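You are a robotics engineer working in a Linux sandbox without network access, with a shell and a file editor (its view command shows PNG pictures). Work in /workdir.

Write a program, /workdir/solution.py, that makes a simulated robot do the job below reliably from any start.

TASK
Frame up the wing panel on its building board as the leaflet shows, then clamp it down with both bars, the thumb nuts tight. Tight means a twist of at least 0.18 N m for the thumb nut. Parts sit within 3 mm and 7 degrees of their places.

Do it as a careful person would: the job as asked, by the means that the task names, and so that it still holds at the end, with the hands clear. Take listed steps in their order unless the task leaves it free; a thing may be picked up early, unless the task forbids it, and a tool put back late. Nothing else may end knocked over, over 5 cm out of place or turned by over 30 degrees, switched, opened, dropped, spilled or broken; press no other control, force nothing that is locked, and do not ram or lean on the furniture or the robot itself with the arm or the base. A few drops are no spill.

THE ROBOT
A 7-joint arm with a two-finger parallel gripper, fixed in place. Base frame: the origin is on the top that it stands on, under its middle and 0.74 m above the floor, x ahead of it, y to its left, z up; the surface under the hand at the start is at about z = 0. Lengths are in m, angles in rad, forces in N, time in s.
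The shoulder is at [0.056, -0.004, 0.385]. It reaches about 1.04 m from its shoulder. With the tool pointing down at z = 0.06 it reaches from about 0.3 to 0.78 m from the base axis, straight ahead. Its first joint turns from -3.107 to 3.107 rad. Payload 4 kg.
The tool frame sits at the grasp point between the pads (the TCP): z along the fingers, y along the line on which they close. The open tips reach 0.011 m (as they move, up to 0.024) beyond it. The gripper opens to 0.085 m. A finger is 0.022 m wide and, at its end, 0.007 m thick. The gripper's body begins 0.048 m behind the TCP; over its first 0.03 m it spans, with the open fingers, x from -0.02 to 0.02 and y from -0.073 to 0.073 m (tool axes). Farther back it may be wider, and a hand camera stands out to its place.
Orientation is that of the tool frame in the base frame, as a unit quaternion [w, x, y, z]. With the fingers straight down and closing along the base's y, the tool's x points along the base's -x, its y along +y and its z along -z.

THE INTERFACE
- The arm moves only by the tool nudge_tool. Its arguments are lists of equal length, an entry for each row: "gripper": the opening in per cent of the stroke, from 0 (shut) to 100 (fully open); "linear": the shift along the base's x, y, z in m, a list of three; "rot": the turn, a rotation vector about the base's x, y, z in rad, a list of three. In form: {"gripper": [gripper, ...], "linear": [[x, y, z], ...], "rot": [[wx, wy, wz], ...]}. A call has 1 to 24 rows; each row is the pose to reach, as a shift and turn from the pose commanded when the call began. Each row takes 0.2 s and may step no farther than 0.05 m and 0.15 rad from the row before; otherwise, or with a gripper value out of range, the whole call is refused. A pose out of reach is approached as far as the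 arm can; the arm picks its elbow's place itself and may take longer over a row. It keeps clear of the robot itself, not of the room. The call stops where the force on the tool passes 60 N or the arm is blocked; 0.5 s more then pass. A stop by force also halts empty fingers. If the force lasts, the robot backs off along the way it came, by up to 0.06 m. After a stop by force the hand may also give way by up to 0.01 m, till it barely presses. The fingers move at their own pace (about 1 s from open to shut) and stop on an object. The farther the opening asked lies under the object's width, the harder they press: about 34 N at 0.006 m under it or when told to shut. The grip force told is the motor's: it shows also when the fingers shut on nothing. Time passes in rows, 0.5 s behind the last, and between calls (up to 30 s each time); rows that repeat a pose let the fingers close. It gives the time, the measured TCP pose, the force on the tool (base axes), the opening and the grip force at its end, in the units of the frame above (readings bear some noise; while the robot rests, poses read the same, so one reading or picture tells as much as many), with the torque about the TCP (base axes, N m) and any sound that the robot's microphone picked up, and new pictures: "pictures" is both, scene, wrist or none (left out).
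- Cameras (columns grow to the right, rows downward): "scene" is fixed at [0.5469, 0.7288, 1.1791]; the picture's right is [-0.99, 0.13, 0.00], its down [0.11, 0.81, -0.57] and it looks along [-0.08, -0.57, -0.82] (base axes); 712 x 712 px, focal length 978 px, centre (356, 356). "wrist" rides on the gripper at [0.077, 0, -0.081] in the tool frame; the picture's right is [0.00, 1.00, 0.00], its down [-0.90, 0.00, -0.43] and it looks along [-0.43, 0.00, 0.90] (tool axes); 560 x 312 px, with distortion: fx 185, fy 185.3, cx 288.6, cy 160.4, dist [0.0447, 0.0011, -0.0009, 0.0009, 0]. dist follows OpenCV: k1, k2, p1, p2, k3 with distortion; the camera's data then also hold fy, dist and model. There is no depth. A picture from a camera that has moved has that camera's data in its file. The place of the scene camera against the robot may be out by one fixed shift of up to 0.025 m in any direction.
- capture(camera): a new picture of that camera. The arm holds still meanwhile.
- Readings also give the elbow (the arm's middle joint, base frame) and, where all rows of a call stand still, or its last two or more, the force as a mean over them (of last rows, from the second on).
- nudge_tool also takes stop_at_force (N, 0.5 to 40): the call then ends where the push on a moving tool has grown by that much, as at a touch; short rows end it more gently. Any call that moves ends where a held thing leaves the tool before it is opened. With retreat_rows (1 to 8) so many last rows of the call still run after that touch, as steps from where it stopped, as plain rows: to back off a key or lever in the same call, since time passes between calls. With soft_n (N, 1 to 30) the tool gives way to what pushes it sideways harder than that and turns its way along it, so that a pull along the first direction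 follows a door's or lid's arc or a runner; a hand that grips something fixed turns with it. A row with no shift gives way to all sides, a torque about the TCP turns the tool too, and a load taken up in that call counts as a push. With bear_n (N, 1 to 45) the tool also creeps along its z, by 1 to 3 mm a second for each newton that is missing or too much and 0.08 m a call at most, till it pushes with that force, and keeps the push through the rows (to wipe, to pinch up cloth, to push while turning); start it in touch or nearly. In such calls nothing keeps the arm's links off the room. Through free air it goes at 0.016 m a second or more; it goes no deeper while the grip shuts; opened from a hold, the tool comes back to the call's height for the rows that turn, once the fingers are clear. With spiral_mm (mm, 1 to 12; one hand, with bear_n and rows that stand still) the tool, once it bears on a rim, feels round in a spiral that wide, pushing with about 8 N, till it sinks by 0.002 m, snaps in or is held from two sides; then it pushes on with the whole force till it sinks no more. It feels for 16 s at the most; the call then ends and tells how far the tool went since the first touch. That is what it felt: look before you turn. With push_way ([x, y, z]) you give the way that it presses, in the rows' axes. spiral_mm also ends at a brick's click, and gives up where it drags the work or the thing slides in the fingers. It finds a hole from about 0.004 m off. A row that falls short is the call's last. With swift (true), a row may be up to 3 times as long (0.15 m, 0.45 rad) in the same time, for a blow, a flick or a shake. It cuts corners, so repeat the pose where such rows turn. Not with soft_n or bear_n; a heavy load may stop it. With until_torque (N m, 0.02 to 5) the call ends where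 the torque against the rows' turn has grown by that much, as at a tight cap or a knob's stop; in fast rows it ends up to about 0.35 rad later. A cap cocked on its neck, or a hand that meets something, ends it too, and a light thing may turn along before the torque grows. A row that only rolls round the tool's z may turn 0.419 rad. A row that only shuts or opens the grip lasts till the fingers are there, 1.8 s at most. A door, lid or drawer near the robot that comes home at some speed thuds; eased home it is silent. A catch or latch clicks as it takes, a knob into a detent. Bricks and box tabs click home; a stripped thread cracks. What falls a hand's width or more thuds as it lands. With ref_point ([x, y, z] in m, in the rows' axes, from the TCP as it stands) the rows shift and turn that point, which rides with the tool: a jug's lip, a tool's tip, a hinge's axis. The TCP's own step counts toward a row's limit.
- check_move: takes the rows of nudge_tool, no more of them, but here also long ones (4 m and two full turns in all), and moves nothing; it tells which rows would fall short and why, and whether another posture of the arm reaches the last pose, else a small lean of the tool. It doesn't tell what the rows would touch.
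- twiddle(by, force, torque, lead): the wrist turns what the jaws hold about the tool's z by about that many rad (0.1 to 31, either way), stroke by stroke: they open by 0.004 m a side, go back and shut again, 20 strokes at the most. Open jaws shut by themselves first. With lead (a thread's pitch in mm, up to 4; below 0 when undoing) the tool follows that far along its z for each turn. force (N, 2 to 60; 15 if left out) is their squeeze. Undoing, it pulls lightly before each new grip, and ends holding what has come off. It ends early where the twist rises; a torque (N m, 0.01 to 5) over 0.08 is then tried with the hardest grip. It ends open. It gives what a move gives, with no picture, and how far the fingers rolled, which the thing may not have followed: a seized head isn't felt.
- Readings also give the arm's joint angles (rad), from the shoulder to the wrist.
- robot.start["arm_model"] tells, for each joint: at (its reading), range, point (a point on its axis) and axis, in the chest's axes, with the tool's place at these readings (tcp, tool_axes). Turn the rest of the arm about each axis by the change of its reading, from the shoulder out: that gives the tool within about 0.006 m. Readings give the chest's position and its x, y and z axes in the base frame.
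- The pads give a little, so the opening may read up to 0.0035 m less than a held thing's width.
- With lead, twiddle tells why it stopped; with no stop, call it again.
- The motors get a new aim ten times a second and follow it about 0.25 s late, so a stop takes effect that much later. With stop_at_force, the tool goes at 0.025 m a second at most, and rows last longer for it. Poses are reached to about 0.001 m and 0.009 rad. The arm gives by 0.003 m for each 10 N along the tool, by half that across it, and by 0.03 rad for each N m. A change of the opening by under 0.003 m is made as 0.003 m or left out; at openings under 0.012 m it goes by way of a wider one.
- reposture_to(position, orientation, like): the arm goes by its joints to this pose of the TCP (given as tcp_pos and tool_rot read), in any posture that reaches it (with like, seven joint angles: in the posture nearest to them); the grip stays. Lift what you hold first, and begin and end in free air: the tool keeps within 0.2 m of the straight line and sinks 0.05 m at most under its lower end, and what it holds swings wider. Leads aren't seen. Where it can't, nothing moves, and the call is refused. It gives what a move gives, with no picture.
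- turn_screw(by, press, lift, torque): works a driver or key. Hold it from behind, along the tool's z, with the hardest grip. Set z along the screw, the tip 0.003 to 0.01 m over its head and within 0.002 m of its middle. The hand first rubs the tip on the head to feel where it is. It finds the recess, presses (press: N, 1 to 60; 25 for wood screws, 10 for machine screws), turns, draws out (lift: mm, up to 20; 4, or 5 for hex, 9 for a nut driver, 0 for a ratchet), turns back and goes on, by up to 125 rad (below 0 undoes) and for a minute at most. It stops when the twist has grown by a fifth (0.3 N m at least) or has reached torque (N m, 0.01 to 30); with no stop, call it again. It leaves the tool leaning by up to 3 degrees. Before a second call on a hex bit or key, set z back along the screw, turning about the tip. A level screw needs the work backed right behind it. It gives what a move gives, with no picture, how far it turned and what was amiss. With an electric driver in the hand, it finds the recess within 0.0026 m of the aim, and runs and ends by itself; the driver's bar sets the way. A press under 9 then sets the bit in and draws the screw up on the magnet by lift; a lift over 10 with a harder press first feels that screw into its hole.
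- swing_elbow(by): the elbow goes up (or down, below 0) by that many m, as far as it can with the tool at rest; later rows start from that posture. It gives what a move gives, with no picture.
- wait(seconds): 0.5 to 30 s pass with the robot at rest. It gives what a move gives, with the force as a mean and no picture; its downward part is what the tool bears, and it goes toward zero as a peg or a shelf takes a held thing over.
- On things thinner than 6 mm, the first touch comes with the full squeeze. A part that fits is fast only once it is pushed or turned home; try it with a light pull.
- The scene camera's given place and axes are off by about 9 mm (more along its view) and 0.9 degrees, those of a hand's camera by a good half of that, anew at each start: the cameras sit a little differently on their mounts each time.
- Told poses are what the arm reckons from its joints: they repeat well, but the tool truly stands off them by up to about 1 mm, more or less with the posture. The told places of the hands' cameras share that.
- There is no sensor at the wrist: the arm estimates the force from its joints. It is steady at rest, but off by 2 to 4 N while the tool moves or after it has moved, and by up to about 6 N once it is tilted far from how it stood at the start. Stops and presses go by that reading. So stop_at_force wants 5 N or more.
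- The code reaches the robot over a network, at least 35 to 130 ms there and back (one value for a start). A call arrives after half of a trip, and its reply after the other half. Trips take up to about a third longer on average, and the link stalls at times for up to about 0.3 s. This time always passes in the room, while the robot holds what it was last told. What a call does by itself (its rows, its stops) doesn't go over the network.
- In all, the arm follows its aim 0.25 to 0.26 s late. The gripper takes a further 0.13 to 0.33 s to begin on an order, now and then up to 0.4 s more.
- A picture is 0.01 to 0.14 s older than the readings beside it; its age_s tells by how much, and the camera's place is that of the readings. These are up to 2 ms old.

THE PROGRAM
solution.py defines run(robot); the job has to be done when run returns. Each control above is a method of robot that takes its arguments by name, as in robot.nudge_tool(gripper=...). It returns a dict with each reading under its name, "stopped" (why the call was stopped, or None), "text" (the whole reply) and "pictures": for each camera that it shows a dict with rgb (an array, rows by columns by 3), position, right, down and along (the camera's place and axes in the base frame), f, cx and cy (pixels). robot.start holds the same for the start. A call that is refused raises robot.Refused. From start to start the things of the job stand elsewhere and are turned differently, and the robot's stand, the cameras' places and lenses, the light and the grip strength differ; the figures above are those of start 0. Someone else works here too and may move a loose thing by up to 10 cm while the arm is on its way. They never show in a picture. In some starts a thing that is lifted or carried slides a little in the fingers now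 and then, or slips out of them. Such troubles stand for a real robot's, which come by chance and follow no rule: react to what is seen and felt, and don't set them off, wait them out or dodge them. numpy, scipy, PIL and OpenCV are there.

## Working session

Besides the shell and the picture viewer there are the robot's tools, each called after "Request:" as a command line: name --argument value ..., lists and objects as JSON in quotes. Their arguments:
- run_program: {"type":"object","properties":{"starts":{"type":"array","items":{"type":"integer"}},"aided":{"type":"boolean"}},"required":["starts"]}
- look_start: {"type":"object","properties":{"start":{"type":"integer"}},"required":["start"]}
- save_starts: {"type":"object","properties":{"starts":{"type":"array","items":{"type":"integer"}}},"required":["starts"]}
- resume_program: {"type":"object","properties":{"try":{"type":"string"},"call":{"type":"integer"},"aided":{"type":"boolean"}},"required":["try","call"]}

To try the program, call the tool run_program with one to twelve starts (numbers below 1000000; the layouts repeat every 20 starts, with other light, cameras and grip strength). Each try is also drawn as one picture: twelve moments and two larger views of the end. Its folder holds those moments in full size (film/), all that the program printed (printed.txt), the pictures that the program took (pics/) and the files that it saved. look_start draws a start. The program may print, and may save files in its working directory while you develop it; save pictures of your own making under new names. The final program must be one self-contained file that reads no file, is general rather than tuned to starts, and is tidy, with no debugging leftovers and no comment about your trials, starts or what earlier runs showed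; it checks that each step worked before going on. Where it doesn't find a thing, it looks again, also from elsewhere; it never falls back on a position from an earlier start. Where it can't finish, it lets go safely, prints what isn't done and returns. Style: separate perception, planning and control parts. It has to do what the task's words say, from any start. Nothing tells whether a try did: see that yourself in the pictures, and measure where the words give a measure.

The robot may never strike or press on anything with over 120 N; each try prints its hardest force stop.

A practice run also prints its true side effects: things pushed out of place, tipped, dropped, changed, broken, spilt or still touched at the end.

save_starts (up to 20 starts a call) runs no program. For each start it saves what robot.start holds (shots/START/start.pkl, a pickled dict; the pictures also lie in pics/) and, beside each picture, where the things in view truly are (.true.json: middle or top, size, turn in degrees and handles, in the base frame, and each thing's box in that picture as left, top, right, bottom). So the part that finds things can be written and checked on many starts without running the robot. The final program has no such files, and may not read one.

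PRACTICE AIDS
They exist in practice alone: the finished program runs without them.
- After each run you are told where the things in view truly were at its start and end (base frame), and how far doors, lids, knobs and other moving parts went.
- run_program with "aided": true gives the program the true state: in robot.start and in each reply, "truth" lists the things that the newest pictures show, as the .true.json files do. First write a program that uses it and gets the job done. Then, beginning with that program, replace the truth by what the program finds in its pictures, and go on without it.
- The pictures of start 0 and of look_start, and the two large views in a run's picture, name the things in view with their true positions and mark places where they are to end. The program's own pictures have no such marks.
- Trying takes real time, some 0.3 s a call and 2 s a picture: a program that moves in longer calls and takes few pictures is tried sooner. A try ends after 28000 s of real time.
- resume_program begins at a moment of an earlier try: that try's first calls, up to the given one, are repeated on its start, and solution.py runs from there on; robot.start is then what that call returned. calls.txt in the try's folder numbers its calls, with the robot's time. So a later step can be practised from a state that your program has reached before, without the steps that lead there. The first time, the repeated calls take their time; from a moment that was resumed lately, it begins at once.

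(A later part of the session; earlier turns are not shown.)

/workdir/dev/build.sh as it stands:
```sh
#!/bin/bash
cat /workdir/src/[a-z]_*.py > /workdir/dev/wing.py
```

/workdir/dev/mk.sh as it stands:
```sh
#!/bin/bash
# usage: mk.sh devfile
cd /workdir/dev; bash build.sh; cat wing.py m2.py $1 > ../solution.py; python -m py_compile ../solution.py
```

```bash
cd /workdir; cat src/d_planning.py src/e_control.py
```

```text
# ======================================================================================
# Planning
# ======================================================================================

class Chain:
    """The arm's kinematics, in the base frame."""

    def __init__(self, start):
        model, chest = start["arm_model"], np.array(start["chest position"])
        self.home = np.array(model["at"])
        self.points, self.axes = np.array(model["point"]) + chest, unit(np.array(model["axis"]))
        self.limits = np.array(model["range"])
        self.tool = pose_from_axes(model["tcp"] + chest, model["tool_axes"])
        self.shoulder = np.r_[self.points[0, :2], self.points[1, 2]]

    def forward(self, joints):
        """The tool's pose, and its motion for a turn of each joint."""
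        link, points, axes = np.eye(4), [], []
        for point, axis, angle in zip(self.points, self.axes, joints - self.home):
            points.append(apply(link, point))
            axes.append(link[:3, :3] @ axis)
            link = link @ pose(point, axis * angle) @ pose(-point)
        tool = link @ self.tool
        return tool, np.vstack([np.cross(axes, tool[:3, 3] - points).T, np.transpose(axes)])

    def posture(self, goal):
        """Joint angles with the elbow up that bring the tool to a pose, or None."""
        bearing = heading_of(apply(goal, WRIST) - self.shoulder)
        heading, tilt = heading_and_tilt(goal)
        joints = np.array([bearing, 0.8, 0, 1.8, 0, 0.6 - norm(tilt), wrapped(heading - bearing)])
        for _ in range(80):
            tool, slopes = self.forward(joints)
            miss = np.r_[goal[:3, 3] - tool[:3, 3], turn_of(goal @ inv(tool))]
            if norm(miss) < 1e-3:
                return joints
            step = slopes.T @ np.linalg.solve(slopes @ slopes.T + 1e-4 * np.eye(6), miss)
            joints = np.clip(joints + step / max(1, norm(step) / 0.4), *(self.limits.T * 0.98))
        return None


def misfit(part, seat):
    """How far a part is from a seat, as a share of what is allowed."""
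    kind = part.kind
    if kind is NUT:
        return max(norm(part.middle - seat.middle) / SEAT_PLAY,
                   np.arccos(min(part.pose[2, 2], 1)) / SEAT_TURN)
    offsets = [inv(seat.pose) @ part.pose @ twin for twin in kind.symmetries]
    return min(max(norm(apply(offset, kind.ends) - kind.ends, axis=1).max() / SEAT_PLAY,
                   norm(offset[:3, 3]) / (0.75 * SEAT_PLAY), norm(turn_of(offset)) / SEAT_TURN)
               for offset in offsets)


def is_over_board(point):
    return BOARD_X[0] < point[0] / MM < BOARD_X[1] and BOARD_Y[0] < point[1] / MM < BOARD_Y[1]


def grip_on(stance, spot, heading, lean):
    """The tool's pose on a part in a stance: the pads down to a spot, leaning along themselves."""
    depth = stance.height / 2 - spot[2]
    sine, cosine = abs(np.sin(lean)) + 1e-9, np.cos(lean)
    inset = (min(depth / sine, FINGER_WIDTH) * cosine - depth * sine / cosine) / 2
    low_side = -X if lean > 0 else X
    corner = tool_pose(spot, heading) @ pose(inset * low_side, lean * Y)
    return corner @ pose(-FINGER_WIDTH / 2 * low_side - tip_reach(stance.width) * Z)


def showing(seat, grip):
    """A pose near a seat in which the camera sees the held part's near end against plain ground."""
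    kind = seat.kind
    at = pose((60 * MM if kind is TIP_BLOCK else -10 * MM * np.sign(seat.middle[0]), 0, 45 * MM))
    at = at @ seat.pose
    if kind.prisms is RIB_PRISMS:
        eye = apply(at @ grip, EYE)
        end = min(apply(at, kind.ends), key=lambda end: norm(end - eye))
        behind = end + (end - eye) * (end[2] - 24 * MM) / (eye[2] - end[2])
        at = pose((np.sign(end[1]) * 41 * MM - behind[1]) * Y) @ at
    return at @ grip


# A place for the pads on a part: the frame that the hand is square to, the fingertips' spot and the
# hand's heading in it, the width to span, the opening to come with, and how awkward the place is.
Bite = namedtuple("Bite", "frame spot heading width opening cost")
# grip is the tool's pose in the frame of the held part; pick is its pose as the fingers shut.
Grasp = namedtuple("Grasp", "grip pick bite")


class NoGrasp(Trouble):
    """The part cannot be taken from where it lies."""


class Clutter:
    """What stands round a part, and where that leaves the fingers room."""

    SPARES = np.array([11, 7, 4]) * MM
    NEAR_SLIDES, FAR_SLIDES = (0, 3, 6, 12, 24, 38), (44, 60, 100, 140, 168)

    def __init__(self, racks, others):
        plates, rails = racks
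        self.ground = Solids(TABLE + BOARD[:1] + plates)
        self.things = Solids(BOARD[1:] + rails + solids_of(others))
        self.parts = Solids(BOARD[1:2] + solids_of(others))

    def admits(self, tool, opening):
        opening = round(opening, 3)
        fingers = finger_prisms(opening)
        return (self.things.gap(fingers, tool) > 0.3 * MM and self.ground.gap(fingers, tool) > -2 * MM
                and self.parts.gap(jaw_prisms(opening), tool) > 0)

    @staticmethod
    def places(part, stance, slides):
        """The hand's headings on a part, slides along it, skews to it, and rises on it.

        A part that has tipped over allows much skew, for the pads set it straight as they shut.
        """
        kind, level = part.kind, part.pose @ stance.turn
        is_round = kind is NUT and stance.width > stance.height
        headings = heading_of(kind.axis) + np.arange(0, 180, 15 if is_round else 180) * DEG
        slides = [0] if kind is NUT else sorted({way * s for s in slides for way in (1, -1)})
        tipped = np.arctan2(level[2, :3] @ np.cross(Z, kind.axis), level[2, 2]) / DEG
        skews = [0, 3, -3, 6, -6, 9, -9, *(-np.sign(tipped) * np.arange(15, abs(tipped) + 4, 5))]
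        for heading, slide, skew in itertools.product(headings, slides, skews):
            is_plain = stance is kind.upright and abs(skew) <= 9
            for rise in (0,) if is_plain else (0, stance.height / 3 + 0.6 * MM):
                yield heading, slide * MM, skew * DEG, rise, is_plain

    def bites(self, part, stance, slides):
        """The places where the pads have room to take a part by the sides it has in a stance."""
        kind, level = part.kind, part.pose @ stance.turn
        points = apply(inv(stance.turn), kind.points)
        favourite = (0, 0, 24, -24)[part.balks % 4] * MM
        for heading, slide, skew, rise, is_plain in self.places(part, stance, slides):
            frame, spot = level @ pose(turn=skew * kind.axis), stance.hold + slide * kind.axis
            if abs(spot @ kind.axis) > kind.length / 2 - 6 * MM:
                continue
            width = stance.width
            if not is_plain:
                section = points[np.abs((points - spot) @ kind.axis) < FINGER_WIDTH / 2, kind.across]
                spot[kind.across] = (section.min() + section.max()) / 2
                spot[2] += rise - np.ptp(section) / 2 * abs(np.sin(skew))
                width = np.ptp(section) * np.cos(skew) + stance.height * abs(np.sin(skew))
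            point = apply(frame, spot)
            spot[2] += max(self.ground.top_at(point) - MM - point[2], 0)
            tool = frame @ grip_on(stance, spot, heading, 0)
            if self.admits(tool, width + self.SPARES[-1]):
                spare = next(spare for spare in self.SPARES if self.admits(tool, width + spare))
                cost = (abs(slide - favourite) + 3 * rise) / MM + 6 * min(abs(skew) / DEG, 12)
                yield Bite(frame, spot, heading, width, width + spare, cost)

    def has_room(self, part, slides):
        return any(self.bites(part, part.stance, slides))


class Workspace:
    """Which poses the hand can take over the table, and the ways between them."""

    SPAN = 0.256, 0.725
    ROLL = 2.6
    TRAVEL_HEIGHT = 0.1
    HUB = 0.08 * Y
    SIGHT = np.array([-np.sin(10 * DEG), 0, np.cos(10 * DEG)])

    def __init__(self, chain, board, leaflet):
        self.shoulder = apply(inv(board), chain.shoulder)
        self.leaflet, self.racks = leaflet, ([], [])
        self.fixtures = Solids(placed(ROBOT_STAND, inv(board)) + backdrop(*leaflet))

    def is_on_table(self, point):
        foot, end = self.leaflet
        return point[1] < foot - 5 * MM or point[0] > end

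    def stretch(self, tool):
        """The wrist's distance and bearing from the shoulder, and the hand's roll on the arm."""
        wrist = apply(tool, WRIST) - self.shoulder
        bearing = heading_of(wrist)
        return norm(wrist), bearing, wrapped(heading_and_tilt(tool)[0] - bearing)

    def reaches(self, tool):
        span, _, roll = self.stretch(tool)
        return self.SPAN[0] < span < self.SPAN[1] and abs(roll) < self.ROLL

    def is_clear(self, tool, opening, margin):
        return self.fixtures.gap(HAND_BODY + finger_prisms(opening), tool) > margin

    def viewpoint(self, target, heading, tilt, distance):
        """A pose that looks at a target, as near to a heading and tilt as the arm can, or None."""
        outward = np.cross(-Z, direction(heading_of(target - self.shoulder)))
        options = itertools.product(np.arange(-40, 66, 5), np.arange(-150, 181, 30), (0, 0.04, 0.1))
        for lean, turn, back in sorted(options, key=lambda o: abs(o[0]) + abs(o[1]) / 4 + 300 * o[2]):
            tool = tool_pose(target, heading + turn * DEG, tilt + lean * DEG * outward)
            tool = tool @ pose(-EYE - (distance + back) * self.SIGHT)
            if (tool[2, 3] > self.TRAVEL_HEIGHT and self.reaches(tool)
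                    and self.is_clear(tool, STROKE, 18 * MM)):
                return tool
        return None

    def sweep(self, start, goal, last_joint):
        """Poses from start to goal: straight, unless that would fold or wind up the arm."""
        (span, bearing, roll), (end_span, end_bearing, end_roll) = map(self.stretch, (start, goal))
        (heading, tilt), (_, end_tilt) = map(heading_and_tilt, (start, goal))
        if abs(roll) > self.ROLL - 0.4 and abs(last_joint) > 1.5:
            roll = last_joint + wrapped(roll - last_joint)
        turn = end_roll - roll + wrapped(end_bearing - bearing)
        shift = goal[:3, 3] - start[:3, 3]
        count = int(max(norm(shift) / 0.036, (abs(turn) + norm(end_tilt - tilt)) / 0.1)) + 1
        least_span = min(span, end_span, self.SPAN[0] + 0.01)
        poses = []
        for share in np.arange(1, count) / count:
            tool = tool_pose(start[:3, 3] + share * shift, heading + share * turn,
                             tilt + share * (end_tilt - tilt))
            wrist = apply(tool, WRIST) - self.shoulder
            missing = np.sqrt(max(least_span ** 2 - wrist[2] ** 2, 0)) - norm(wrist[:2])
            poses.append(pose(max(missing, 0) * direction(heading_of(wrist))) @ tool)
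        return poses + [goal]

    def hub(self, height, roll=0.0):
        """An easy pose over the board."""
        return tool_pose(self.HUB + height * Z, heading_of(self.HUB - self.shoulder) + roll)

    def route(self, start, goal, opening, last_joint, load=None):
        """Poses that lead up from the start, across and down to the goal.

        The load is a held part, with its pose in the tool's frame.
        """
        def is_clear(tool):
            return self.is_clear(tool, opening, 2 * MM) and (
                load is None or self.fixtures.gap(load.kind.prisms, tool @ load.pose) > 2 * MM)

        for height in self.TRAVEL_HEIGHT + np.arange(0, 0.26, 0.05):
            first, last = (raised(tool, max(height - tool[2, 3], 0)) for tool in (start, goal))
            hub = self.hub(max(height, last[2, 3]), self.stretch(last)[2])
            direct = self.sweep(first, last, last_joint)
            for across in (direct, self.sweep(first, hub, last_joint) + self.sweep(hub, last, 0)):
                if all(map(is_clear, across[1:])):
                    eased = [raised(start, rise) for rise in (8 * MM, 20 * MM)
                             if start[2, 3] + rise < first[2, 3]]
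                    return [*eased, first, *across, goal]
        raise Trouble("there is no clear way for the hand")

    def can_work(self, tool):
        """Whether the arm reaches a pose, and the free air over it."""
        over = moved_to(tool, np.r_[tool[:2, 3], self.TRAVEL_HEIGHT])
        return self.reaches(tool) and self.reaches(over)

    def grasp(self, part, stance, others, goals, slides):
        """A grasp that can take the part and leave it at one of the goals; and that goal."""
        kind, clutter, level = part.kind, Clutter(self.racks, others), part.pose @ stance.turn

        def suits(tool, opening):
            return (self.can_work(tool) and self.is_clear(tool, round(opening, 3), 3 * MM)
                    and clutter.admits(tool, opening))

        options = []
        for bite in clutter.bites(part, stance, slides) if level[2, 2] > np.cos(50 * DEG) else ():
            for heading in (bite.heading, bite.heading + np.pi):
                roll = self.stretch(bite.frame @ tool_pose(bite.spot, heading))[2]
                options += [(bite.cost + 4 * abs(roll) + abs(lean), bite, heading, lean)
                            for lean in np.arange(-50, 51, 2.5)]
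        for _, bite, heading, lean in sorted(options, key=lambda option: option[0]):
            grip = grip_on(stance, bite.spot, heading, lean * DEG)
            for goal in goals if suits(bite.frame @ grip, bite.opening) else ():
                if suits(goal @ stance.turn @ grip, stance.width + 4 * MM):
                    return Grasp(stance.turn @ grip, bite.frame @ grip, bite), goal
        raise NoGrasp(f"the {kind.name} cannot be taken from where it lies")

    def drags(self, part, others):
        """Ways to slide a part under the shut fingertips: their pose on it, and a shift.

        The shortest that leave room to take the part come first.
        """
        kind, clutter = part.kind, Clutter(self.racks, others)
        things = Solids(BOARD + sum(self.racks, []) + solids_of(others))
        tightest = min(things.gap(kind.prisms, part.pose), 0) - MM
        axis = part.pose[:3, kind.along]
        along = unit(axis * (1, 1, 0))
        across, edge = np.cross(Z, along), part.stance.width / 2
        pressers = [tool_pose(part.middle + slide * MM * axis + side * across + tip_reach(0) * Z,
                              heading_of(along) + quarters * np.pi / 2)
                    for slide in (0, 15, -15, 30, -30) for side in (0, edge, -edge)
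                    for quarters in (0, 2, 1, 3)]

        def can_press(tool):
            return (things.gap(finger_prisms(0), tool) > 0.5 * MM and self.can_work(tool)
                    and self.is_clear(tool, 0, 5 * MM))

        options = []
        for way in (across, -across, along, -along):
            free, roomy, option = list(filter(can_press, pressers)), 0, None
            for shift in np.outer(np.r_[3:30:3, 30:160:6], way * MM):
                moved = Part(kind, pose(shift) @ part.pose)
                free = [tool for tool in free if can_press(pose(shift) @ tool)]
                if roomy == 3 or not free or things.gap(kind.prisms, moved.pose) < tightest:
                    break
                roomy += clutter.has_room(moved, (0, 24, 44, 168))
                option = (-roomy, norm(shift) if roomy else -norm(shift)), free[0], shift
            options += [option] if option else []
        return [option[1:] for option in sorted(options, key=lambda option: option[0])]

    def clearings(self, kind, others):
        """Spots on the table, in easy reach, where a part can lie along the board's span."""
        things = Solids(BOARD + sum(self.racks, []) + solids_of(others))
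        room = [box((-kind.length / 2 / MM, kind.length / 2 / MM), (-15, 15), (1, 60))]
        spots = ground_grid((0.05, 0.04), (0.45, 0.21), 35 * MM).reshape(-1, 3)
        for spot in sorted(spots, key=lambda spot: abs(norm((spot - self.shoulder)[:2]) - 0.45)):
            tool = tool_pose(spot, np.pi * (spot[0] < self.shoulder[0]))
            if (min(things.gap(room, pose(spot)), self.fixtures.gap(room, pose(spot))) > 20 * MM
                    and self.can_work(tool) and self.is_clear(tool, STROKE, 10 * MM)):
                yield spot

    def ramp(self, upper_side, slope):
        """Two poses high over the table: one pointing down, and one with the fingers sloping up.

        In the second, the pad on the given side of the tool's y lies over the other one.
        """
        bearing = np.arcsin(-self.shoulder[1] / 0.77)
        bearing = np.pi - bearing if self.shoulder[0] > 0 else bearing
        outward, foot = direction(bearing), self.shoulder * (1, 1, 0)
        heading = bearing + upper_side * np.pi / 2
        tilt = (np.pi / 2 + slope) * np.cross(-Z, outward)
        return (tool_pose(foot + 0.5 * outward + 0.25 * Z, heading),
                tool_pose(foot + 0.77 * outward + 0.33 * Z, heading, tilt))

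# ======================================================================================
# Control
# ======================================================================================

class FellShort(Setback):
    """The arm did not get to its aim."""


class Arm:
    """Moves the hand through poses in the board frame."""

    ROW_SHIFT, ROW_TURN, CALL_ROWS = 0.04, 0.11, 18

    def __init__(self, robot):
        self.robot, self.reading = robot, robot.start
        self.chain = Chain(robot.start)
        self.calibration = self.space = None
        self.aim, self.opening = self.told, STROKE

    @property
    def told(self):
        turn = Rotation.from_quat(np.roll(self.reading["tool_rot"], -1))
        return pose(self.reading["tcp_pos"], turn.as_rotvec())

    @property
    def joints(self):
        return np.array(self.reading["joint angles"])

    @property
    def tool(self):
        return self.calibration.from_told(self.joints) @ self.told

    @property
    def width(self):
        return self.reading["width"]

    @property
    def is_holding(self):
        return self.width > 0.3 * MM and self.reading["grasp_force"] >= 3

    def shoot(self, camera="wrist"):
        picture = self.robot.capture(camera=camera)["pictures"][camera]
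        return Shot(camera, picture, self.told, self.joints, self.width)

    def _take(self, reading, aim=None):
        """Takes in the reply to a move; gives False if the move was stopped."""
        self.reading, stopped = reading, reading["stopped"]
        self.aim = self.told if stopped or aim is None else aim
        if stopped and "left the tool" in stopped:
            raise Setback("the part slipped out of the fingers")
        return not stopped

    def _nudge(self, aims, **guards):
        reading = self.robot.nudge_tool(
            gripper=[100 * self.opening / STROKE] * len(aims),
            linear=[(aim[:3, 3] - self.aim[:3, 3]).tolist() for aim in aims],
            rot=[turn_of(aim @ inv(self.aim)).tolist() for aim in aims], **guards)
        return self._take(reading, aims[-1])

    def follow(self, poses, step=ROW_SHIFT, settle=0, **guards):
        """Goes through the poses; gives False if one of the guards ended the move."""
        to_told = inv(self.calibration.from_told(self.joints))
        aims, last = [], self.aim
        for goal in (to_told @ tool for tool in poses):
            shift, turn = goal[:3, 3] - last[:3, 3], turn_of(goal @ inv(last))
            count = int(np.ceil(max(norm(shift) / step, norm(turn) / self.ROW_TURN) - 0.002))
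            aims += [moved_to(pose(turn=share * turn) @ last, last[:3, 3] + share * shift)
                     for share in np.arange(1, count + 1) / count]
            last = aims[-1] if aims else last
        aims += [last] * settle
        for first in range(0, len(aims), self.CALL_ROWS):
            if not self._nudge(aims[first:first + self.CALL_ROWS], **guards):
                if guards:
                    return False
                raise Setback(f"the arm was stopped: {self.reading['stopped']}")
            lag = twist_of(inv(self.aim) @ self.told)
            if norm(lag[:3]) > 0.012 or norm(lag[3:]) > 0.07:
                self.aim = self.told
                raise FellShort("the arm fell short of its aim")
        return True

    def rise_to(self, height, step=0.02):
        self.follow([raised(self.tool, max(height - self.tool[2, 3], 0))], step=step)

    def travel(self, goal, load=None):
        """Goes to a pose by way of the free air over the table."""
        def route():
            return self.space.route(self.tool, goal, self.opening, self.joints[-1], load)

        try:
            self.follow(route(), settle=1)
        except FellShort:
            with contextlib.suppress(FellShort):
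                self.rise_to(0.3)
            self.reposture(self.space.hub(0.3))
            self.follow(route(), settle=1)

    def reposture(self, goal):
        """Goes by the joints, in free air, to a pose with the elbow up."""
        goal = self.calibration.board @ goal
        self._take(self.robot.reposture_to(
            position=goal[:3, 3].tolist(), like=self.chain.posture(goal).tolist(),
            orientation=np.roll(Rotation.from_matrix(goal[:3, :3]).as_quat(), 1).tolist()), goal)

    def lift_elbow(self):
        if abs(self.joints[2]) > 0.5:
            self._take(self.robot.swing_elbow(by=0.3), self.aim)

    def settle_at(self, goal):
        """Goes straight to a pose nearby and takes out what the readings show to be amiss."""
        for attempt in range(4):
            self.follow([goal], step=0.02, settle=1)
            shift = self.calibration.board[:3, :3] @ (goal - self.tool)[:3, 3]
            turn = turn_of(goal @ inv(self.tool))
            if np.abs(shift).max() < 0.6 * MM and np.abs(turn).max() < 0.005:
                return
            self.aim = self.told

    def touch(self, goal, force=9):
        """Creeps to a pose, or until it meets something; gives how far it stays off."""
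        self.follow([goal], step=3 * MM, stop_at_force=force)
        return norm((self.tool - goal)[:3, 3])

    def set_opening(self, opening):
        self.opening = float(np.clip(opening, 0, STROKE))
        self._nudge([self.aim] * 2)

    def pinch(self, width):
        """Shuts the fingers just far enough to hold something of about this width."""
        self.set_opening(width - 1.5 * MM)
        while self.reading["grasp_force"] < 3 and self.opening > 0:
            self.set_opening(self.opening - 3.2 * MM if self.opening > 12 * MM else 0)

    def twiddle(self, **settings):
        """Turns what is between the fingers, stroke by stroke; tells whether it met the torque."""
        self._take(self.robot.twiddle(**settings))
        self.opening = round(self.width, 3)
        return "torque" in (self.reading["stopped"] or "")
```

```bash
cd /workdir; cat src/f_lookout.py src/g_builder.py
```

```text
class Lookout:
    """Takes the camera round, and keeps track of where the parts are."""

    # Looks at the empty board: where along it, the camera's side, and its tilt to that side.
    BOARD_LOOKS = [(-0.1, 180, 0), (0.03, 180, -22), (0.03, 180, 22), (0.1, 135, 0), (0.1, 90, 0),
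                   (0, 90, 20), (-0.1, 90, 0), (-0.1, 45, 0), (-0.03, 0, 22), (-0.03, 0, -15),
                   (0.1, 0, 0)]
    # Looks at the table all round the board: where, and the camera's side.
    TABLE_LOOKS = [(0.24, 0.05, 90), (0.33, 0.05, 90), (0.36, -0.03, 0), (0.44, 0.05, 90),
                   (0.44, 0.21, 90), (0.39, 0.32, 0), (0.33, 0.33, 90), (0.32, 0.21, 90),
                   (0.19, 0.21, 90), (0.05, 0.21, 90), (-0.09, 0.21, 90), (-0.22, 0.2, 90),
                   (-0.34, 0.18, 90), (-0.34, 0.05, 90), (-0.24, 0.05, 90)]
    NEAR_SIDE_LOOKS = [(x, -0.08, 90) for x in (-0.5, -0.3, -0.1, 0.1, 0.3, 0.5)]
    TABLE_AREA, SEARCH_AREA = ((0.04, 0.14), (0.52, 0.3)), ((0, 0.07), (0.68, 0.37))
    # The room left to the leaflet until it has been seen: the line of its foot, and its end.
    LEAFLET_ROOM = 0.28, 0.27
    HEIGHTS = np.arange(6, 27, 4) * MM
    ANY_HEIGHTS = np.arange(2, 59, 4) * MM
    CONVINCING = 0.65

    def __init__(self, arm):
        self.arm, self.plan = arm, Plan()
        self.parts, self.table_views = [], []

    def view(self, camera="wrist"):
        return View(self.arm.shoot(camera), self.arm.calibration)

    def others(self, part):
        return [other for other in self.parts if other is not part]

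    def shots_of(self, looks):
        """A shot for each target, heading, tilt and distance that the arm can get to."""
        for target, heading, tilt, distance in looks:
            goal = self.arm.space.viewpoint(np.array(target), heading, np.array(tilt), distance)
            if goal is not None:
                self.arm.lift_elbow()
                with contextlib.suppress(Setback):
                    self.arm.travel(goal)
                yield self.arm.shoot()

    def views_of(self, looks):
        return [View(shot, self.arm.calibration) for shot in self.shots_of(looks)]

    @staticmethod
    def looks_down(spots, turn=0, distance=0.21):
        return [((x, y, 0), (side + turn) * DEG, 0 * Z, distance) for x, y, side in spots]

    def nook_looks(self):
        """Looks at the table beyond the leaflet's end."""
        foot, end = self.arm.space.leaflet
        return [(end + x, foot + 0.08, side) for x, side in ((0.09, 90), (0.1, 0), (0.2, 45))]

    def find_board(self):
        """Finds the board roughly, in either camera; gives the scene camera's shot and sighting."""
        arm, yaws = self.arm, np.arange(0, 360, 4) * DEG
        for camera in ("scene", "wrist", "scene", "wrist"):
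            shot = arm.shoot(camera)
            seen = self.plan.search(shot.picture, told_camera(shot.picture), (0.35, 0), 0.45, yaws)
            if seen:
                board = told_camera(shot.picture) @ inv(seen.camera)
                return pose((*board[:2, 3], 0), heading_of(board[:3, 0]) * Z)
        raise Trouble("the building board was not found")

    def calibrate(self):
        """Finds the board and the cameras' true places; gives the shots that were taken."""
        arm = self.arm
        calibration = arm.calibration = Calibration(arm.chain, self.find_board())
        arm.space = Workspace(arm.chain, calibration.board, self.LEAFLET_ROOM)
        looks = [((0, 0, 0), 90 * DEG, 0 * Z, 0.33)] + [
            ((x, 0.01, 0), side * DEG, tilt * DEG * direction((side + 90) * DEG), 0.2)
            for x, side, tilt in self.BOARD_LOOKS]
        shots, sightings = [], []
        for shot in self.shots_of(looks):
            shots.append(shot)
            sightings += self.sight_board(shot, 0.03 if sightings else 0.09)
            if sightings:
                calibration.fit(sightings)
                arm.space = Workspace(arm.chain, calibration.board, self.LEAFLET_ROOM)
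        if len(sightings) < 6:
            raise Trouble("the building board was not seen well enough")
        for shot in self.shots_of(self.looks_down(self.TABLE_LOOKS)):
            shots.append(shot)
            sightings += self.sight_board(shot, 0.015)
        misses = calibration.fit(sightings)
        calibration.fit([pair for pair, miss in zip(sightings, misses) if miss < 3 * MM])
        calibration.white["wrist"] = self.plan.paper_colour(sightings)
        shot = arm.shoot("scene")
        camera = inv(calibration.board) @ told_camera(shot.picture)
        seen = self.plan.search(shot.picture, camera, (0, 0), 0.08, np.array([-4, 0, 4]) * DEG)
        if seen:
            calibration.scene_camera = seen.camera
            calibration.white["scene"] = self.plan.paper_colour([(shot, seen)])
        return shots

    def sight_board(self, shot, radius):
        seen = self.plan.search(shot.picture, self.arm.calibration.camera(shot), (0, 0), radius,
                                np.array([-4, 0, 4]) * DEG, (-0.01, 0, 0.01))
        return [(shot, seen)] if seen else []

    def survey(self):
        """Finds the board, the leaflet and the parts."""
        arm = self.arm
        views = self.table_views = [View(shot, arm.calibration) for shot in self.calibrate()]
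        leaflet = find_leaflet(views, self.LEAFLET_ROOM[0] - 0.03) or self.LEAFLET_ROOM
        arm.space = Workspace(arm.chain, arm.calibration.board, leaflet)
        kinds = list(dict.fromkeys(seat.kind for seat in SEATS))
        self.parts = self.on_table(find_parts(kinds, views, [], *self.TABLE_AREA, self.HEIGHTS))
        if len(self.parts) < len(SEATS):
            views += self.views_of(self.looks_down(self.nook_looks()))
            self.parts = self.on_table(find_parts(kinds, views, [], *self.TABLE_AREA, self.HEIGHTS))
        for part in self.parts:
            part.pose = rest_fit(part, best_views(part, views, 9), self.others(part), 2 * MM).part.pose
        arm.space.racks = racks_under(self.parts)

    def sightings(self, kind, known, near, views):
        """What looks like parts of a kind, other than the known ones: near a spot, then all over."""
        def found_in(middle, half_size):
            return self.on_table(find_parts([kind], views, known, middle, half_size,
                                            self.ANY_HEIGHTS, rolls=ROLLS, sway=SWAY))

        views = list(views)
        for radius in (0.05, 0.13):
            spots = [near + radius * direction(angle * DEG) for angle in (0, 90, 180, 270)]
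            views += self.views_of(self.looks_down((x, y, 90) for x, y, _ in spots))
            yield from found_in(near[:2], (0.34, 0.26))
        for turn, distance in ((0, 0.21), (45, 0.26)):
            spots = self.nook_looks() + self.TABLE_LOOKS + self.NEAR_SIDE_LOOKS
            views += self.views_of(self.looks_down(spots, turn, distance))
            yield from found_in(*self.SEARCH_AREA)

    def search(self, kind, known, near, views=()):
        """Finds a part of a kind that is not among the known ones."""
        for sighting in self.sightings(kind, known, near, views):
            fit = refit(sighting, self.inspect(sighting), known)
            if worth_of(fit) > self.CONVINCING:
                return fit.part
        raise Trouble(f"no {kind.name} was found")

    def on_table(self, parts):
        return [part for part in parts if self.arm.space.is_on_table(part.middle)]

    def inspect(self, part):
        """Views of a part from both sides, at both ends if it is long."""
        kind = part.kind
        along = unit(part.pose[:3, kind.along] * (1, 1, 0))
        along *= np.sign(along @ self.arm.tool[:3, 0]) or 1
        reach = kind.length / 2 - 0.02
        looks = [(reach, 1), (reach, -1), (-reach, -1), (-reach, 1)] if reach > 0.1 else [(0, 1), (0, -1)]
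        return self.views_of((part.middle + shift * along + side * 0.09 * np.cross(Z, along),
                              heading_of(along), 0 * Z, 0.17) for shift, side in looks)

    def locate(self, part, views=()):
        """Finds out where a part is now, by looking where it should be, and then further afield."""
        views, others = [*views, *self.inspect(part)], self.others(part)
        fit = refit(part, views, others)
        if worth_of(fit) > self.CONVINCING:
            part.pose = fit.part.pose
        else:
            part.pose = self.search(part.kind, others, part.middle, views).pose

    def clearings(self, part):
        """A few bare spots on the table where a part can be laid."""
        half_size = part.kind.length / 2 + 15 * MM, 35 * MM
        for looks in ([], self.NEAR_SIDE_LOOKS):
            self.table_views += self.views_of(self.looks_down(looks))
            spots = self.arm.space.clearings(part.kind, self.others(part))
            bare = (spot for spot in spots if is_bare(self.table_views, spot, half_size))
            found = list(itertools.islice(bare, 4))
            if found:
                return found
        raise Trouble(f"there is no room to lay the {part.kind.name} down")

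class Builder:
    """Puts the parts in their seats, one by one."""

    HOVER = 24 * MM
    ATTEMPTS = 20
    # Where to aim, across and along a part, each time that it does not go in.
    PROBES = np.array([(0, 0), (0, 1.5), (0, -1.5), (1, 0), (-1, 0), (0, 0), (1.5, 1), (-1.5, -1),
                       (-1.5, 1), (1.5, -1), (0, 3), (0, -3)]) * MM
    TIP_SLIDE, RIB_SLIDE = 6.5 * MM, 8.5 * MM
    THREAD, PITCH, TORQUE = 6.5 * MM, 1.0, 0.3

    def __init__(self, robot):
        self.arm = Arm(robot)
        self.lookout = Lookout(self.arm)
        self.seated = []

    def build(self, seats):
        for seat in seats:
            self.install(seat)

    def choose(self, seat):
        """The loose part of the seat's kind to go on with.

        One that lies on the frame comes first, then one that stands ready. Of those that block one
        another, the fallen one is dealt with.
        """
        lookout = self.lookout
        loose = [p for p in lookout.parts if p.kind is seat.kind and p not in self.seated]
        if not loose:
            loose = [lookout.search(seat.kind, lookout.parts, seat.middle)]
            lookout.parts += loose

        def rank(part):
            clutter = Clutter(self.arm.space.racks, lookout.others(part))
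            has_room = clutter.has_room(part, Clutter.NEAR_SLIDES)
            return (not is_over_board(part.middle), not has_room, has_room != (part.pose[2, 2] > 0.95),
                    norm(part.middle - seat.middle))

        return min(loose, key=rank)

    def install(self, seat):
        probes = itertools.cycle(self.PROBES)
        between_combs = POST_STATIONS[0] <= round(seat.middle[0] / MM) <= POST_STATIONS[1]
        put_in = (self.screw_on if seat.kind is NUT else
                  self.slot_in if between_combs else self.start_in)
        for _ in range(self.ATTEMPTS):
            part = self.choose(seat)
            try:
                try:
                    put_in(part, seat, probes)
                except NoGrasp:
                    self.rearrange(part)
            except Setback:
                self.let_go()
            self.lookout.locate(part, [self.lookout.view()])
            if misfit(part, seat) < 1:
                part.pose = seat.pose
                self.seated.append(part)
                return
        raise Trouble(f"the {seat.kind.name} would not go home")

    def withdraw(self, opening):
        """Opens the fingers and lifts them clear."""
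        self.arm.set_opening(opening)
        self.arm.rise_to(Workspace.TRAVEL_HEIGHT)

    def let_go(self):
        """Sets down whatever the fingers still hold, and lifts them clear."""
        arm = self.arm
        for _ in range(3):
            with contextlib.suppress(Setback):
                if arm.is_holding:
                    arm.touch(raised(arm.tool, tip_reach(0) - arm.tool[2, 3]), 8)
                self.withdraw(arm.width + 7 * MM if arm.is_holding else arm.opening)
                return

    def pick(self, part, stance, goals, slides=Clutter.NEAR_SLIDES):
        """Takes up a part so that it can go to one of the goals; gives the grip and that goal."""
        arm, lookout, kind = self.arm, self.lookout, part.kind
        grasp, goal = arm.space.grasp(part, stance, lookout.others(part), goals, slides)
        arm.lift_elbow()
        arm.opening = round(grasp.bite.opening, 3)
        arm.travel(grasp.pick @ pose(-0.03 * Z))
        part.balks += 1
        spread = np.r_[[2 * MM] * 2, 0.3 * MM, [0.2 * DEG] * 2, 2 * MM / max(kind.length, 0.1)]
        spread[kind.along] /= 1 if kind.length < 0.2 else 20
        fit = fit_part(part, [lookout.view()], lookout.others(part), spread, axes=stance.turn[:3, :3])
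        if fit.support < 0.5 or fit.matches < 10:
            raise Setback("the part is not where it was")
        pick = fit.part.pose @ inv(part.pose) @ grasp.pick
        part.pose = fit.part.pose
        arm.settle_at(pick @ pose(-0.02 * Z))
        if arm.touch(pick) > 2 * MM:
            raise Setback("the fingers met something on the way")
        if stance.height < 4 * MM:
            arm.pinch(grasp.bite.width)
        else:
            arm.set_opening(0)
        if not arm.is_holding or stance is kind.upright and not -4.5 * MM < arm.width - stance.width < 2 * MM:
            self.withdraw(round(grasp.bite.opening, 3))
            raise Setback("the fingers did not shut on the part")
        part.balks = 0
        slip = apply(inv(pick), arm.tool[:3, 3])
        return grasp.grip @ pose((slip[0], 0, slip[2])), goal

    def held(self, part, grip):
        """The grip, with any slide or turn between the pads that the camera shows."""
        arm, kind = self.arm, part.kind
        view, others = self.lookout.view(), self.lookout.others(part)
        spread = np.r_[0.1 * MM + 3 * MM * kind.axis, [0.02 * DEG] * 3]
        if kind is NUT:
            spread[kind.across] = 3 * MM
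        if kind is TIP_BLOCK:
            spread[[kind.across, 5]] = 0.4 * MM, 1.5 * DEG
        fits = [fit_part(Part(kind, arm.tool @ inv(grip) @ pose(slide * kind.axis)), [view], others,
                         spread, (9, 5, 2.5)) for slide in (0, -5 * MM, 5 * MM)]
        fit = max(fits, key=lambda fit: worth_of(fit) + 0.03 * (fit is fits[0]))
        return inv(fit.part.pose) @ arm.tool if fit.matches >= 10 else grip

    @contextlib.contextmanager
    def holding(self, part, goals):
        """Takes a part to just over one of the goals; gives the tool's pose for that goal.

        A short part is first looked at in the fingers. When the block ends, the part is let go.
        """
        arm, kind = self.arm, part.kind
        grip, goal = self.pick(part, kind.upright, goals)
        try:
            if kind.length < 0.2:
                arm.travel(showing(Part(kind, goal), grip), Part(kind, inv(grip)))
                grip = self.held(part, grip)
            else:
                arm.travel(raised(goal @ grip, self.HOVER), Part(kind, inv(grip)))
            if not arm.is_holding:
                raise Setback("the fingers are empty")
            yield goal @ grip
        finally:
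            part.pose = arm.tool @ inv(grip)
        self.withdraw(kind.width + 7 * MM)
        if misfit(part, Part(kind, goal)) < 1.5:
            part.pose = goal

    def lower(self, tool, probes, perch, depth=0.0):
        """Lowers the held part, and tries here and there while it perches so high up."""
        arm = self.arm
        along = direction(heading_and_tilt(tool)[0])
        for across_by, along_by in itertools.islice(probes, 5):
            aim = pose(across_by * np.cross(Z, along) + along_by * along) @ tool
            arm.rise_to(aim[2, 3] + self.HOVER - MM, step=8 * MM)
            arm.settle_at(raised(aim, self.HOVER))
            arm.touch(raised(aim, -depth), 12)
            if arm.tool[2, 3] < aim[2, 3] + perch:
                return

    def slot_in(self, part, seat, probes):
        """Lowers a strip, a rib or a bar to the bottom of its slots, or over its posts."""
        with self.holding(part, [seat.pose @ twin for twin in part.kind.symmetries]) as tool:
            self.lower(tool, probes, (3.5 if part.kind.length > 0.2 else 6) * MM, 2 * MM)

    def start_in(self, part, seat, probes):
        """Starts a part in its slots and lets it slide home.

        This is for parts outside the combs, where any pressure would lever the spars out.
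        """
        slide = self.TIP_SLIDE if part.kind is TIP_BLOCK else self.RIB_SLIDE
        with self.holding(part, [raised(seat.pose, slide)]) as tool:
            self.lower(tool, [next(probes) / 2], 0)
        part.pose = seat.pose

    def screw_on(self, part, seat, probes):
        """Slips a nut over its stud, down to where the thread takes, and tightens it."""
        start = raised(seat.pose, self.THREAD)
        if norm((part.middle - seat.middle)[:2]) > 3 * MM or part.middle[2] > start[2, 3] + 3 * MM:
            goals = [start @ pose(turn=angle * Z) for angle in np.arange(0, 360, 30) * DEG]
            with self.holding(part, goals) as tool:
                self.lower(tool, probes, 4 * MM)
        if self.tighten(seat):
            part.pose = seat.pose

    def tighten(self, seat):
        """Turns a nut down until the torque is there twice running; tells whether it got there."""
        arm, opening = self.arm, NUT.width + 9 * MM
        heading = heading_of(seat.middle - arm.space.shoulder)
        tool = seat.pose @ grip_on(NUT.upright, 0 * Z, heading, 0)
        arm.opening = opening
        arm.travel(raised(tool, self.HOVER))
        stops = []
        while stops[-2:] != [True, True] and len(stops) < 8 and arm.width > NUT.width / 2:
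            arm.settle_at(tool)
            stops.append(arm.twiddle(by=15, lead=self.PITCH, torque=self.TORQUE,
                                     force=40 if any(stops) else 15))
        self.withdraw(opening)
        return stops[-2:] == [True, True]

    def rearrange(self, part):
        """Brings a part that has fallen badly a step nearer to standing upright in the open."""
        try:
            self.lay_out(part)
        except NoGrasp:
            self.drag(part)

    def lay_out(self, part):
        """Takes a part to a bare spot, and on the way turns it a quarter toward upright.

        One that lies flat is toppled in the hand. One that stands on edge is let fall over.
        """
        arm, kind, stance = self.arm, part.kind, part.stance
        is_turned, roll = stance is not kind.upright, -turn_of(stance.turn)
        on_edge = is_turned and stance.height > stance.width
        rest = pose((stance.height / 2 + 12 * MM * on_edge) * Z, roll - 40 * DEG * on_edge * unit(roll))
        goals = [pose(spot, (kind.along * np.pi / 2 + yaw) * Z) @ rest
                 for spot in self.lookout.clearings(part) for yaw in (0, np.pi)]
        grip, goal = self.pick(part, stance, goals, Clutter.NEAR_SLIDES + Clutter.FAR_SLIDES)
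        tool, load = goal @ grip, Part(kind, inv(grip))
        is_square = tool[2, 2] < -0.99 and abs(arm.width - stance.width) < 1.5 * MM
        topples = (is_turned and not on_edge and is_square
                   and abs((grip[:3, 3] - kind.balance) @ kind.axis) < 7 * MM)
        try:
            if topples:
                side = 1 if grip[2, 1] > 0 else -1
                self.topple(load, stance, side)
                turned = pose(turn=np.pi / 2 * unit(np.cross(side * tool[:3, 1], Z))) @ goal
                goal = moved_to(turned, np.r_[goal[:2, 3], stance.width / 2])
            arm.travel(raised(tool, self.HOVER), load)
            arm.touch(raised(tool, -MM), 8)
        finally:
            part.pose = arm.tool @ inv(grip)
        part.pose = moved_to(goal, np.r_[goal[:2, 3], min(stance.width / 2, goal[2, 3])]) if on_edge else goal
        opening = arm.width + (20 if on_edge else 9) * MM
        if topples:
            arm.set_opening(opening)
            arm.set_opening(0)
        self.withdraw(opening)

    def topple(self, load, stance, upper_side):
        """Turns the held part a quarter over, by letting it tip on the lower pad of a raised hand."""
        arm = self.arm
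        slope = max(np.arctan2(stance.height, stance.width) + 9 * DEG, 20 * DEG)
        down, sloping = arm.space.ramp(upper_side, slope)
        arm.travel(down, load)
        arm.travel(sloping)
        for opening in (max(np.hypot(stance.width, stance.height) + 5 * MM, 14 * MM), 0):
            arm.set_opening(opening)
        arm.travel(down)
        if not arm.is_holding:
            raise Setback("the part slid off the pad")

    def drag(self, part):
        """Slides a part along under the fingertips, to where there is room to take it."""
        arm = self.arm
        drags = arm.space.drags(part, self.lookout.others(part))
        if not drags:
            raise Trouble(f"the {part.kind.name} is stuck where the fingers cannot get at it")
        tool, shift = drags[part.balks // 2 % len(drags)]
        part.balks += 1
        arm.opening = 0.0
        arm.travel(raised(tool, self.HOVER))
        arm.touch(raised(tool, -MM), 8)
        arm.follow([pose(shift) @ arm.tool], step=3 * MM, bear_n=6)
        part.pose = pose(shift) @ part.pose
        self.withdraw(0)
```

```bash
cd /workdir/dev; cat m2.py d1.py d3.py d4.py ev.py st.sh ed.py
```

```text
# ---------------- dev ----------------
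import re, pickle, os, sys, time, traceback
def _f(x): return '%.1f'%x
np.set_printoptions(formatter={'float':_f},linewidth=200)
LOG=open('log.txt','w'); SHOTS=[]; STATE={}
def say(*a):
    with np.printoptions(formatter={'float':_f},linewidth=200): print(*a,file=LOG,flush=True)
NAMES={'trailing edge':'trailing edge strip','leading edge':'leading edge strip','tip block':'wing tip block'}
def truth_of(part,reading):
    t=reading.get('truth')
    if not t: return None
    t=t['things'] if isinstance(t,dict) else t
    TB=STATE['TB']; L=[(apply(inv(TB),x['centre']),x['yaw']-np.degrees(heading_of(TB[:3,0])),x['tilt']) for x in t if x['name']==NAMES.get(part.kind.name,part.kind.name)]
    return min(L,key=lambda x:norm(x[0]-part.middle)) if L else None
def vs(part,at=None):
    at=part.pose if at is None else at
    t=truth_of(Part(part.kind,at),STATE.get('cap',{}))
    if t is None or part.kind in(BAR,NUT) and 0: return ''
    return 'true-est [%.1f %.1f %.1f] yaw %.1f tilt %.1f'%(*(t[0]-at[:3,3])*1000,(t[1]-np.degrees(heading_of(at[:3,0]))+90)%180-90,t[2])
def tw(m): 
    t=twist_of(m); return np.r_[t[:3]*1000,np.degrees(t[3:])]
def wrap(cls,name,after):
    f=getattr(cls,name) if cls else globals()[name]
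    def g(*a,**k):
        r=f(*a,**k); after(r,*a,**k); return r
    setattr(cls,name,g) if cls else globals().__setitem__(name,g)
def brief(r): return ' | '.join(l for l in r['text'].split(chr(10)) if not re.match('(time_s|tool_rot|joint|elbow|chest|grasp_f|truth|truly)',l))[:600]
class Spy:
    def __init__(s,r): s.r=r; s.start=r.start; s.Refused=r.Refused; s.n=0
    def __getattr__(s,n):
        def f(**k):
            r=getattr(s.r,n)(**k); s.n+=1; STATE['n']=s.n
            if n=='capture': STATE['cap']=r
            elif r['stopped'] and 'stop_at_force' not in k or n in('twiddle','reposture_to'): say('   !',n,r['stopped'],brief(r) if n=='twiddle' else '')
            return r
        return f
def spy(B):
    def shot(r,*a,**k): SHOTS.append((STATE.get('tag'),tuple(r),STATE['cap'].get('truth'),[(p.kind.name,p.pose) for p in B.lookout.parts]))
    wrap(Arm,'shoot',shot)
    def fitted(r,guess,views,*a,**k):
        who=sys._getframe(2).f_code.co_name
        if who not in('survey','identify','<listcomp>','rest_fit','best_guess','table_fit','refit','held') and sys._getframe(3).f_code.co_name!='survey': say('   fit',who,'#%d'%(len(SHOTS)-1),'%.2f %d'%(r.support,r.matches),tw(inv(guess.pose)@r.part.pose),vs(r.part))
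    def fitted2(r,g): say('   fit locate','#%d'%(len(SHOTS)-1),'%.2f %d'%(r.support,r.matches),tw(r.part.pose),'stance',[s is r.part.stance for s in g.kind.stances].index(True),vs(r.part))
    wrap(None,'fit_part',fitted); wrap(None,'refit',lambda r,g,*a: (fitted2(r,g)))
    wrap(Arm,'touch',lambda r,a,goal,*x,**k: say('   touch',(a.tool-goal)[:3,3]*1000,np.array(a.reading['force']),'stop' if a.reading['stopped'] else '','call',STATE['n']))
    wrap(Arm,'settle_at',lambda r,a,goal: say('   settled',tw(pose(-goal[:3,3])@a.tool@inv(goal)@pose(goal[:3,3]))))
    wrap(Workspace,'grasp',lambda r,s,p,*a,**k: say('   grasp',p.middle*1000,None if r[0] is None else np.r_[r[0].grip[:3,3]*1000,np.degrees(heading_and_tilt(r[0].pick)[0]),np.degrees(heading_and_tilt(r[0].pick)[1][:2]),r[0].bite.opening*1000]))
    wrap(None,'misfit',lambda r,p,s: sys._getframe(2).f_code.co_name=='holding' or say('   misfit %.1f x'%(r*3),tw(inv(s.pose)@p.pose),'| seat',vs(p,s.pose)))
    wrap(Lookout,'search',lambda r,*a: say('   SEARCH',tw(r.pose)))
    wrap(Arm,'set_opening',lambda r,a,o: o==0 and say('   shut %.1f'%(a.width*1000)))
    wrap(Lookout,'clearings',lambda r,*a: say('   CLEARING',r[0]*1000,len(r)))
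    wrap(Workspace,'drags',lambda r,w,p,o: say('   DRAG balks',p.balks,*[(x[0][:3,3]*1000,x[1][:2]*1000) for x in r]))
    wrap(Arm,'pinch',lambda r,a,w: say('   pinch %.1f asked %.1f got %.1f force %.1f'%(w*1000,a.opening*1000,a.width*1000,a.reading['grasp_force'])))
    wrap(Arm,'travel',lambda r,a,g,*x: g[2,3]>0.24 and g[2,2]>0 and (say('   ramp joints',np.degrees(a.joints),'t',a.reading['time_s'])))
    wrap(Builder,'held',lambda r,b,p,g: say('   held #%d'%(len(SHOTS)-1),tw(g@inv(r)),vs(p,b.arm.tool@inv(r))))
    wrap(Builder,'topple',lambda r,*a: say('   TOPPLED'))
    ini=Setback.__init__
    def dropped(s,*a): ini(s,*a); say('   DROPPED',*a,'call',STATE.get('n'))
    Setback.__init__=dropped
    f=Builder.install
    def install(s,seat):
        i=SEATS.index(seat); STATE['tag']=i; dump(B,'state%d.pkl'%i); say(i,seat.kind.name,'call',STATE.get('n'),'t',s.arm.reading['time_s']); f(s,seat)
    Builder.install=install
def dump(B,name):
    c=B.arm.calibration
    pickle.dump(dict(cal={k:v for k,v in c.__dict__.items() if k!='chain'},leaflet=B.arm.space.leaflet,home=STATE.get('home'),parts=[(p.kind.name,p.pose,p in B.seated) for p in B.lookout.parts],aim=B.arm.aim,opening=B.arm.opening,start={k:v for k,v in STATE['start'].items() if k not in('pictures','truth')},TB=STATE['TB'],n=STATE.get('n')),open(name,'wb'))
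def restore(B,name):
    d=pickle.load(open(name,'rb')); K={s.kind.name:s.kind for s in SEATS}; a=B.arm
    a.chain=Chain(d['start']); a.calibration=Calibration(a.chain,None); a.calibration.__dict__.update(d['cal']); a.space=Workspace(a.chain,a.calibration.board,d['leaflet'])
    a.aim,a.opening=d['aim'],d['opening']; STATE.update(TB=d['TB'],start=d['start'])
    B.arm.opening=round(B.arm.width,3)
    for n,p,s in d['parts']:
        B.lookout.parts.append(Part(K[n],p)); B.seated+=[B.lookout.parts[-1]]*s
    STATE['home']=d['home']; a.space.racks=racks_under([Part(K[n],p) for n,p in d['home']])
    S=pickle.load(open(os.path.dirname(name)+'/shots.pkl','rb'))
    S=[s for s in S if s[0] is None]; SHOTS.extend(S)
    B.lookout.table_views=[View(Shot(*s[1]),a.calibration) for s in S if s[1][0]=='wrist'][:27]
def run(robot):
    robot=Spy(robot); B=Builder(robot); spy(B); STATE['start']=robot.start; first=0
    try:
        num=int(re.search(r'start(\d+)',os.getcwd()).group(1))
        if RESUME: run_,name,first=RESUME[num]; restore(B,'/workdir/runs/%s_start%d/state%s.pkl'%(run_,num,name))
        else:
            B.lookout.survey(); sys.path.insert(0,'/workdir/dev'); import cal
            STATE['TB']=cal.Wof(num%20)@pose([0.0042,-0.1731,0]) if robot.start.get('truth') else B.arm.calibration.board
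            STATE['home']=[(p.kind.name,p.pose) for p in B.lookout.parts]
            say('found',len(B.lookout.parts),'leaflet',np.array(B.arm.space.leaflet)*1000,'board',tw(inv(STATE['TB'])@B.arm.calibration.board))
        DEV(B,first)
    except Exception as e:
        say(''.join(traceback.format_tb(e.__traceback__)[-4:]),repr(e)); print('FAILED at',STATE.get('tag'),repr(e))
    finally:
        pickle.dump(SHOTS,open('shots.pkl','wb'))
        if B.arm.space: STATE.setdefault('TB',np.eye(4)); dump(B,'stateend.pkl')
RESUME=None
def DEV(B,first): B.build(SEATS[first:])
RESUME=None
def sabotage(B,p):
    rng=np.random.default_rng(int(re.search(r'(\d+)_start(\d+)',os.getcwd()).group(1))*1000+int(re.search(r'start(\d+)',os.getcwd()).group(1)))
    f=Arm.travel; done=set()
    def travel(a,goal,load=None):
        if load is not None and STATE['tag'] not in done:
            done.add(STATE['tag'])
            if rng.random()<p[load.kind.name]:
                route=a.space.route(a.tool,goal,a.opening,a.joints[-1],load)
                k=int(rng.integers(2,len(route)-1)); say('   SABOTAGE',k,'of',len(route),route[k][:3,3]*1000)
                if k>2: a.follow(route[:k-2])
                a.opening=load.kind.width+0.012; a.follow(route[k-2:k+1]); raise Dropped('sabotage')
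        f(a,goal,load)
    Arm.travel=travel
def DEV(B,first):
    sabotage(B,{'main spar':.35,'rear spar':.35,'trailing edge':.35,'root rib':.2,'wing rib':.12,'leading edge':.5,'top stringer':.5,'tip block':.4,'bar':.25,'thumb nut':.3})
    for seat in SEATS[first:]:
        try: B.install(seat)
        except (Trouble,B.arm.robot.Refused) as e:
            say(''.join(traceback.format_tb(e.__traceback__)[-3:]),'GAVEUP',repr(e)); print('GAVE UP',STATE['tag'],repr(e)); dump(B,'statefail%d.pkl'%STATE['tag'])
            if STATE['tag']<3: return
            B.withdraw(0.04)
RESUME=None
def DEV(B,first):
    num=int(re.search(r'start(\d+)',os.getcwd()).group(1)); a=B.arm; L=B.lookout
    def topple(s,load,stance,side):
        slope = max(np.arctan2(stance.height, stance.width) + 9 * DEG, 20 * DEG)
        down, sloping = a.space.ramp(side, slope)
        a.travel(down, load); a.travel(sloping)
        def pics(t): a.shoot(); say('   pic',t,'#%d'%(len(SHOTS)-1),'w %.1f'%(a.width*1000)); a.shoot('scene')
        pics('before')
        a.set_opening(max(np.hypot(stance.width, stance.height) + 5 * MM, 14 * MM)); pics('open')
        a.set_opening(0); pics('shut')
        a.travel(down)
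        if a.width < 0.3 * MM: raise Setback("it slid off the pad")
    Builder.topple=topple
    long={0:STRINGER,1:LEADING_EDGE,2:STRINGER,3:REAR_SPAR,4:TIP_BLOCK,5:BAR}[num%6]
    for k,kind in enumerate([long,WING_RIB,WING_RIB]):
        STATE['tag']=k; say(k,kind.name,'call',STATE.get('n'),'t',a.reading['time_s'])
        try:
            part=[p for p in L.parts if p.kind is kind and p not in B.seated][0]; B.seated.append(part); home=part.pose
            level=pose(L.clearings(part)[0]+{STRINGER:45,TIP_BLOCK:60,BAR:55}.get(kind,25)*MM*Z)
            roll=pose(turn=(35 if (k+num//6)%2 else -35)*DEG*kind.axis*{STRINGER:1.9,TIP_BLOCK:2,BAR:2}.get(kind,1))
            grip,goal=B.pick(part,kind.upright,[level@pose(turn=(kind.along*np.pi/2+y)*Z)@roll for y in (0,np.pi)])
            a.travel(goal@grip,Part(kind,inv(grip))); B.withdraw(kind.width+0.025); part.pose=moved_to(goal,np.r_[goal[:2,3],0.005])
            for attempt in range(5):
                L.locate(part,[L.view()])
                if part.stance is kind.upright or attempt==4: break
                try: B.rearrange(part)
                except Setback: B.let_go()
            say('   END',part.stance is kind.upright)
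            if part.stance is kind.upright:
                with B.holding(part,[home@t for t in kind.symmetries]) as tool: B.lower(tool,itertools.cycle(B.PROBES),0.0035,0.001)
                L.locate(part); say('   HOME',tw(inv(home)@part.pose))
        except (Trouble,a.robot.Refused) as e:
            say(''.join(traceback.format_tb(e.__traceback__)[-3:]),'GAVEUP',repr(e)); print('GAVE UP',STATE['tag'],repr(e)); B.withdraw(0.04)
import sys,re,glob
# one line for each step with a drop: what happened
for d in sorted(glob.glob('/workdir/runs/%s_start*'%sys.argv[1]),key=lambda s:int(s.split('start')[1])):
    if len(sys.argv)>2 and d.split('start')[1] not in sys.argv[2:]: continue
    L=open(d+'/log.txt').read().split('\n'); steps=[]
    for l in L:
        if re.match(r'\d+ \w',l): steps.append([l])
        elif steps: steps[-1].append(l)
    print('==',d.split('/')[-1],L[0][:8]); bad=0
    for s in steps:
        code=''
        for l in s:
            for k,c in (('SABOTAGE','S'),('left the tool','!'),('DROPPED it is not','?'),('DROPPED the fingers met','m'),('DROPPED the fingers did','w'),('DROPPED the fingers are','e'),('DROPPED it slid','x'),('SEARCH','s'),('DRAG','D'),('TOPPLED','T'),('CLEARING','c'),('passed its limit','F'),('   grasp','g'),('   touch','.'),('GAVEUP','#')):
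                if k in l: code+=c
        if not re.fullmatch(r'g\.\.',code): print('  ',' '.join(s[0].split()[:-2]),code[:110])
        if '#' in code: break
#!/bin/bash
# st.sh run step : the log of one step
awk -v s="$2" '/^[0-9]+ [a-z]/{on=($1==s)} on' /workdir/runs/$1/log.txt | grep -v "settled\|^  File\|^    \+[a-z~^]\|^Trace" | sed 's/tcp_pos.*| torque/torque/; s/| stopped.*//; s/true-est/T-E/' | cut -c1-${3:-150}
def sub(f,a,b):
    f='/workdir/src/'+f if '/' not in f else f
    s=open(f).read(); assert s.count(a)==1,(f,a,s.count(a)); open(f,'w').write(s.replace(a,b))
def between(f,a,b,new):
    f='/workdir/src/'+f if '/' not in f else f
    s=open(f).read(); i=s.index(a); j=s.index(b,i) if b else len(s); open(f,'w').write(s[:i]+new+s[j:])
```

```bash
cd /workdir/dev; bash mk.sh d4.py && echo built; ls /workdir/runs | tail -8; df -h /workdir | tail -1
```

```text
built
022_start7
022_start8
023_start0
023_start1
023_start10
023_start11
023_start2
023_start3
/dev/vda        252G  8.3G   73G  11% /
```

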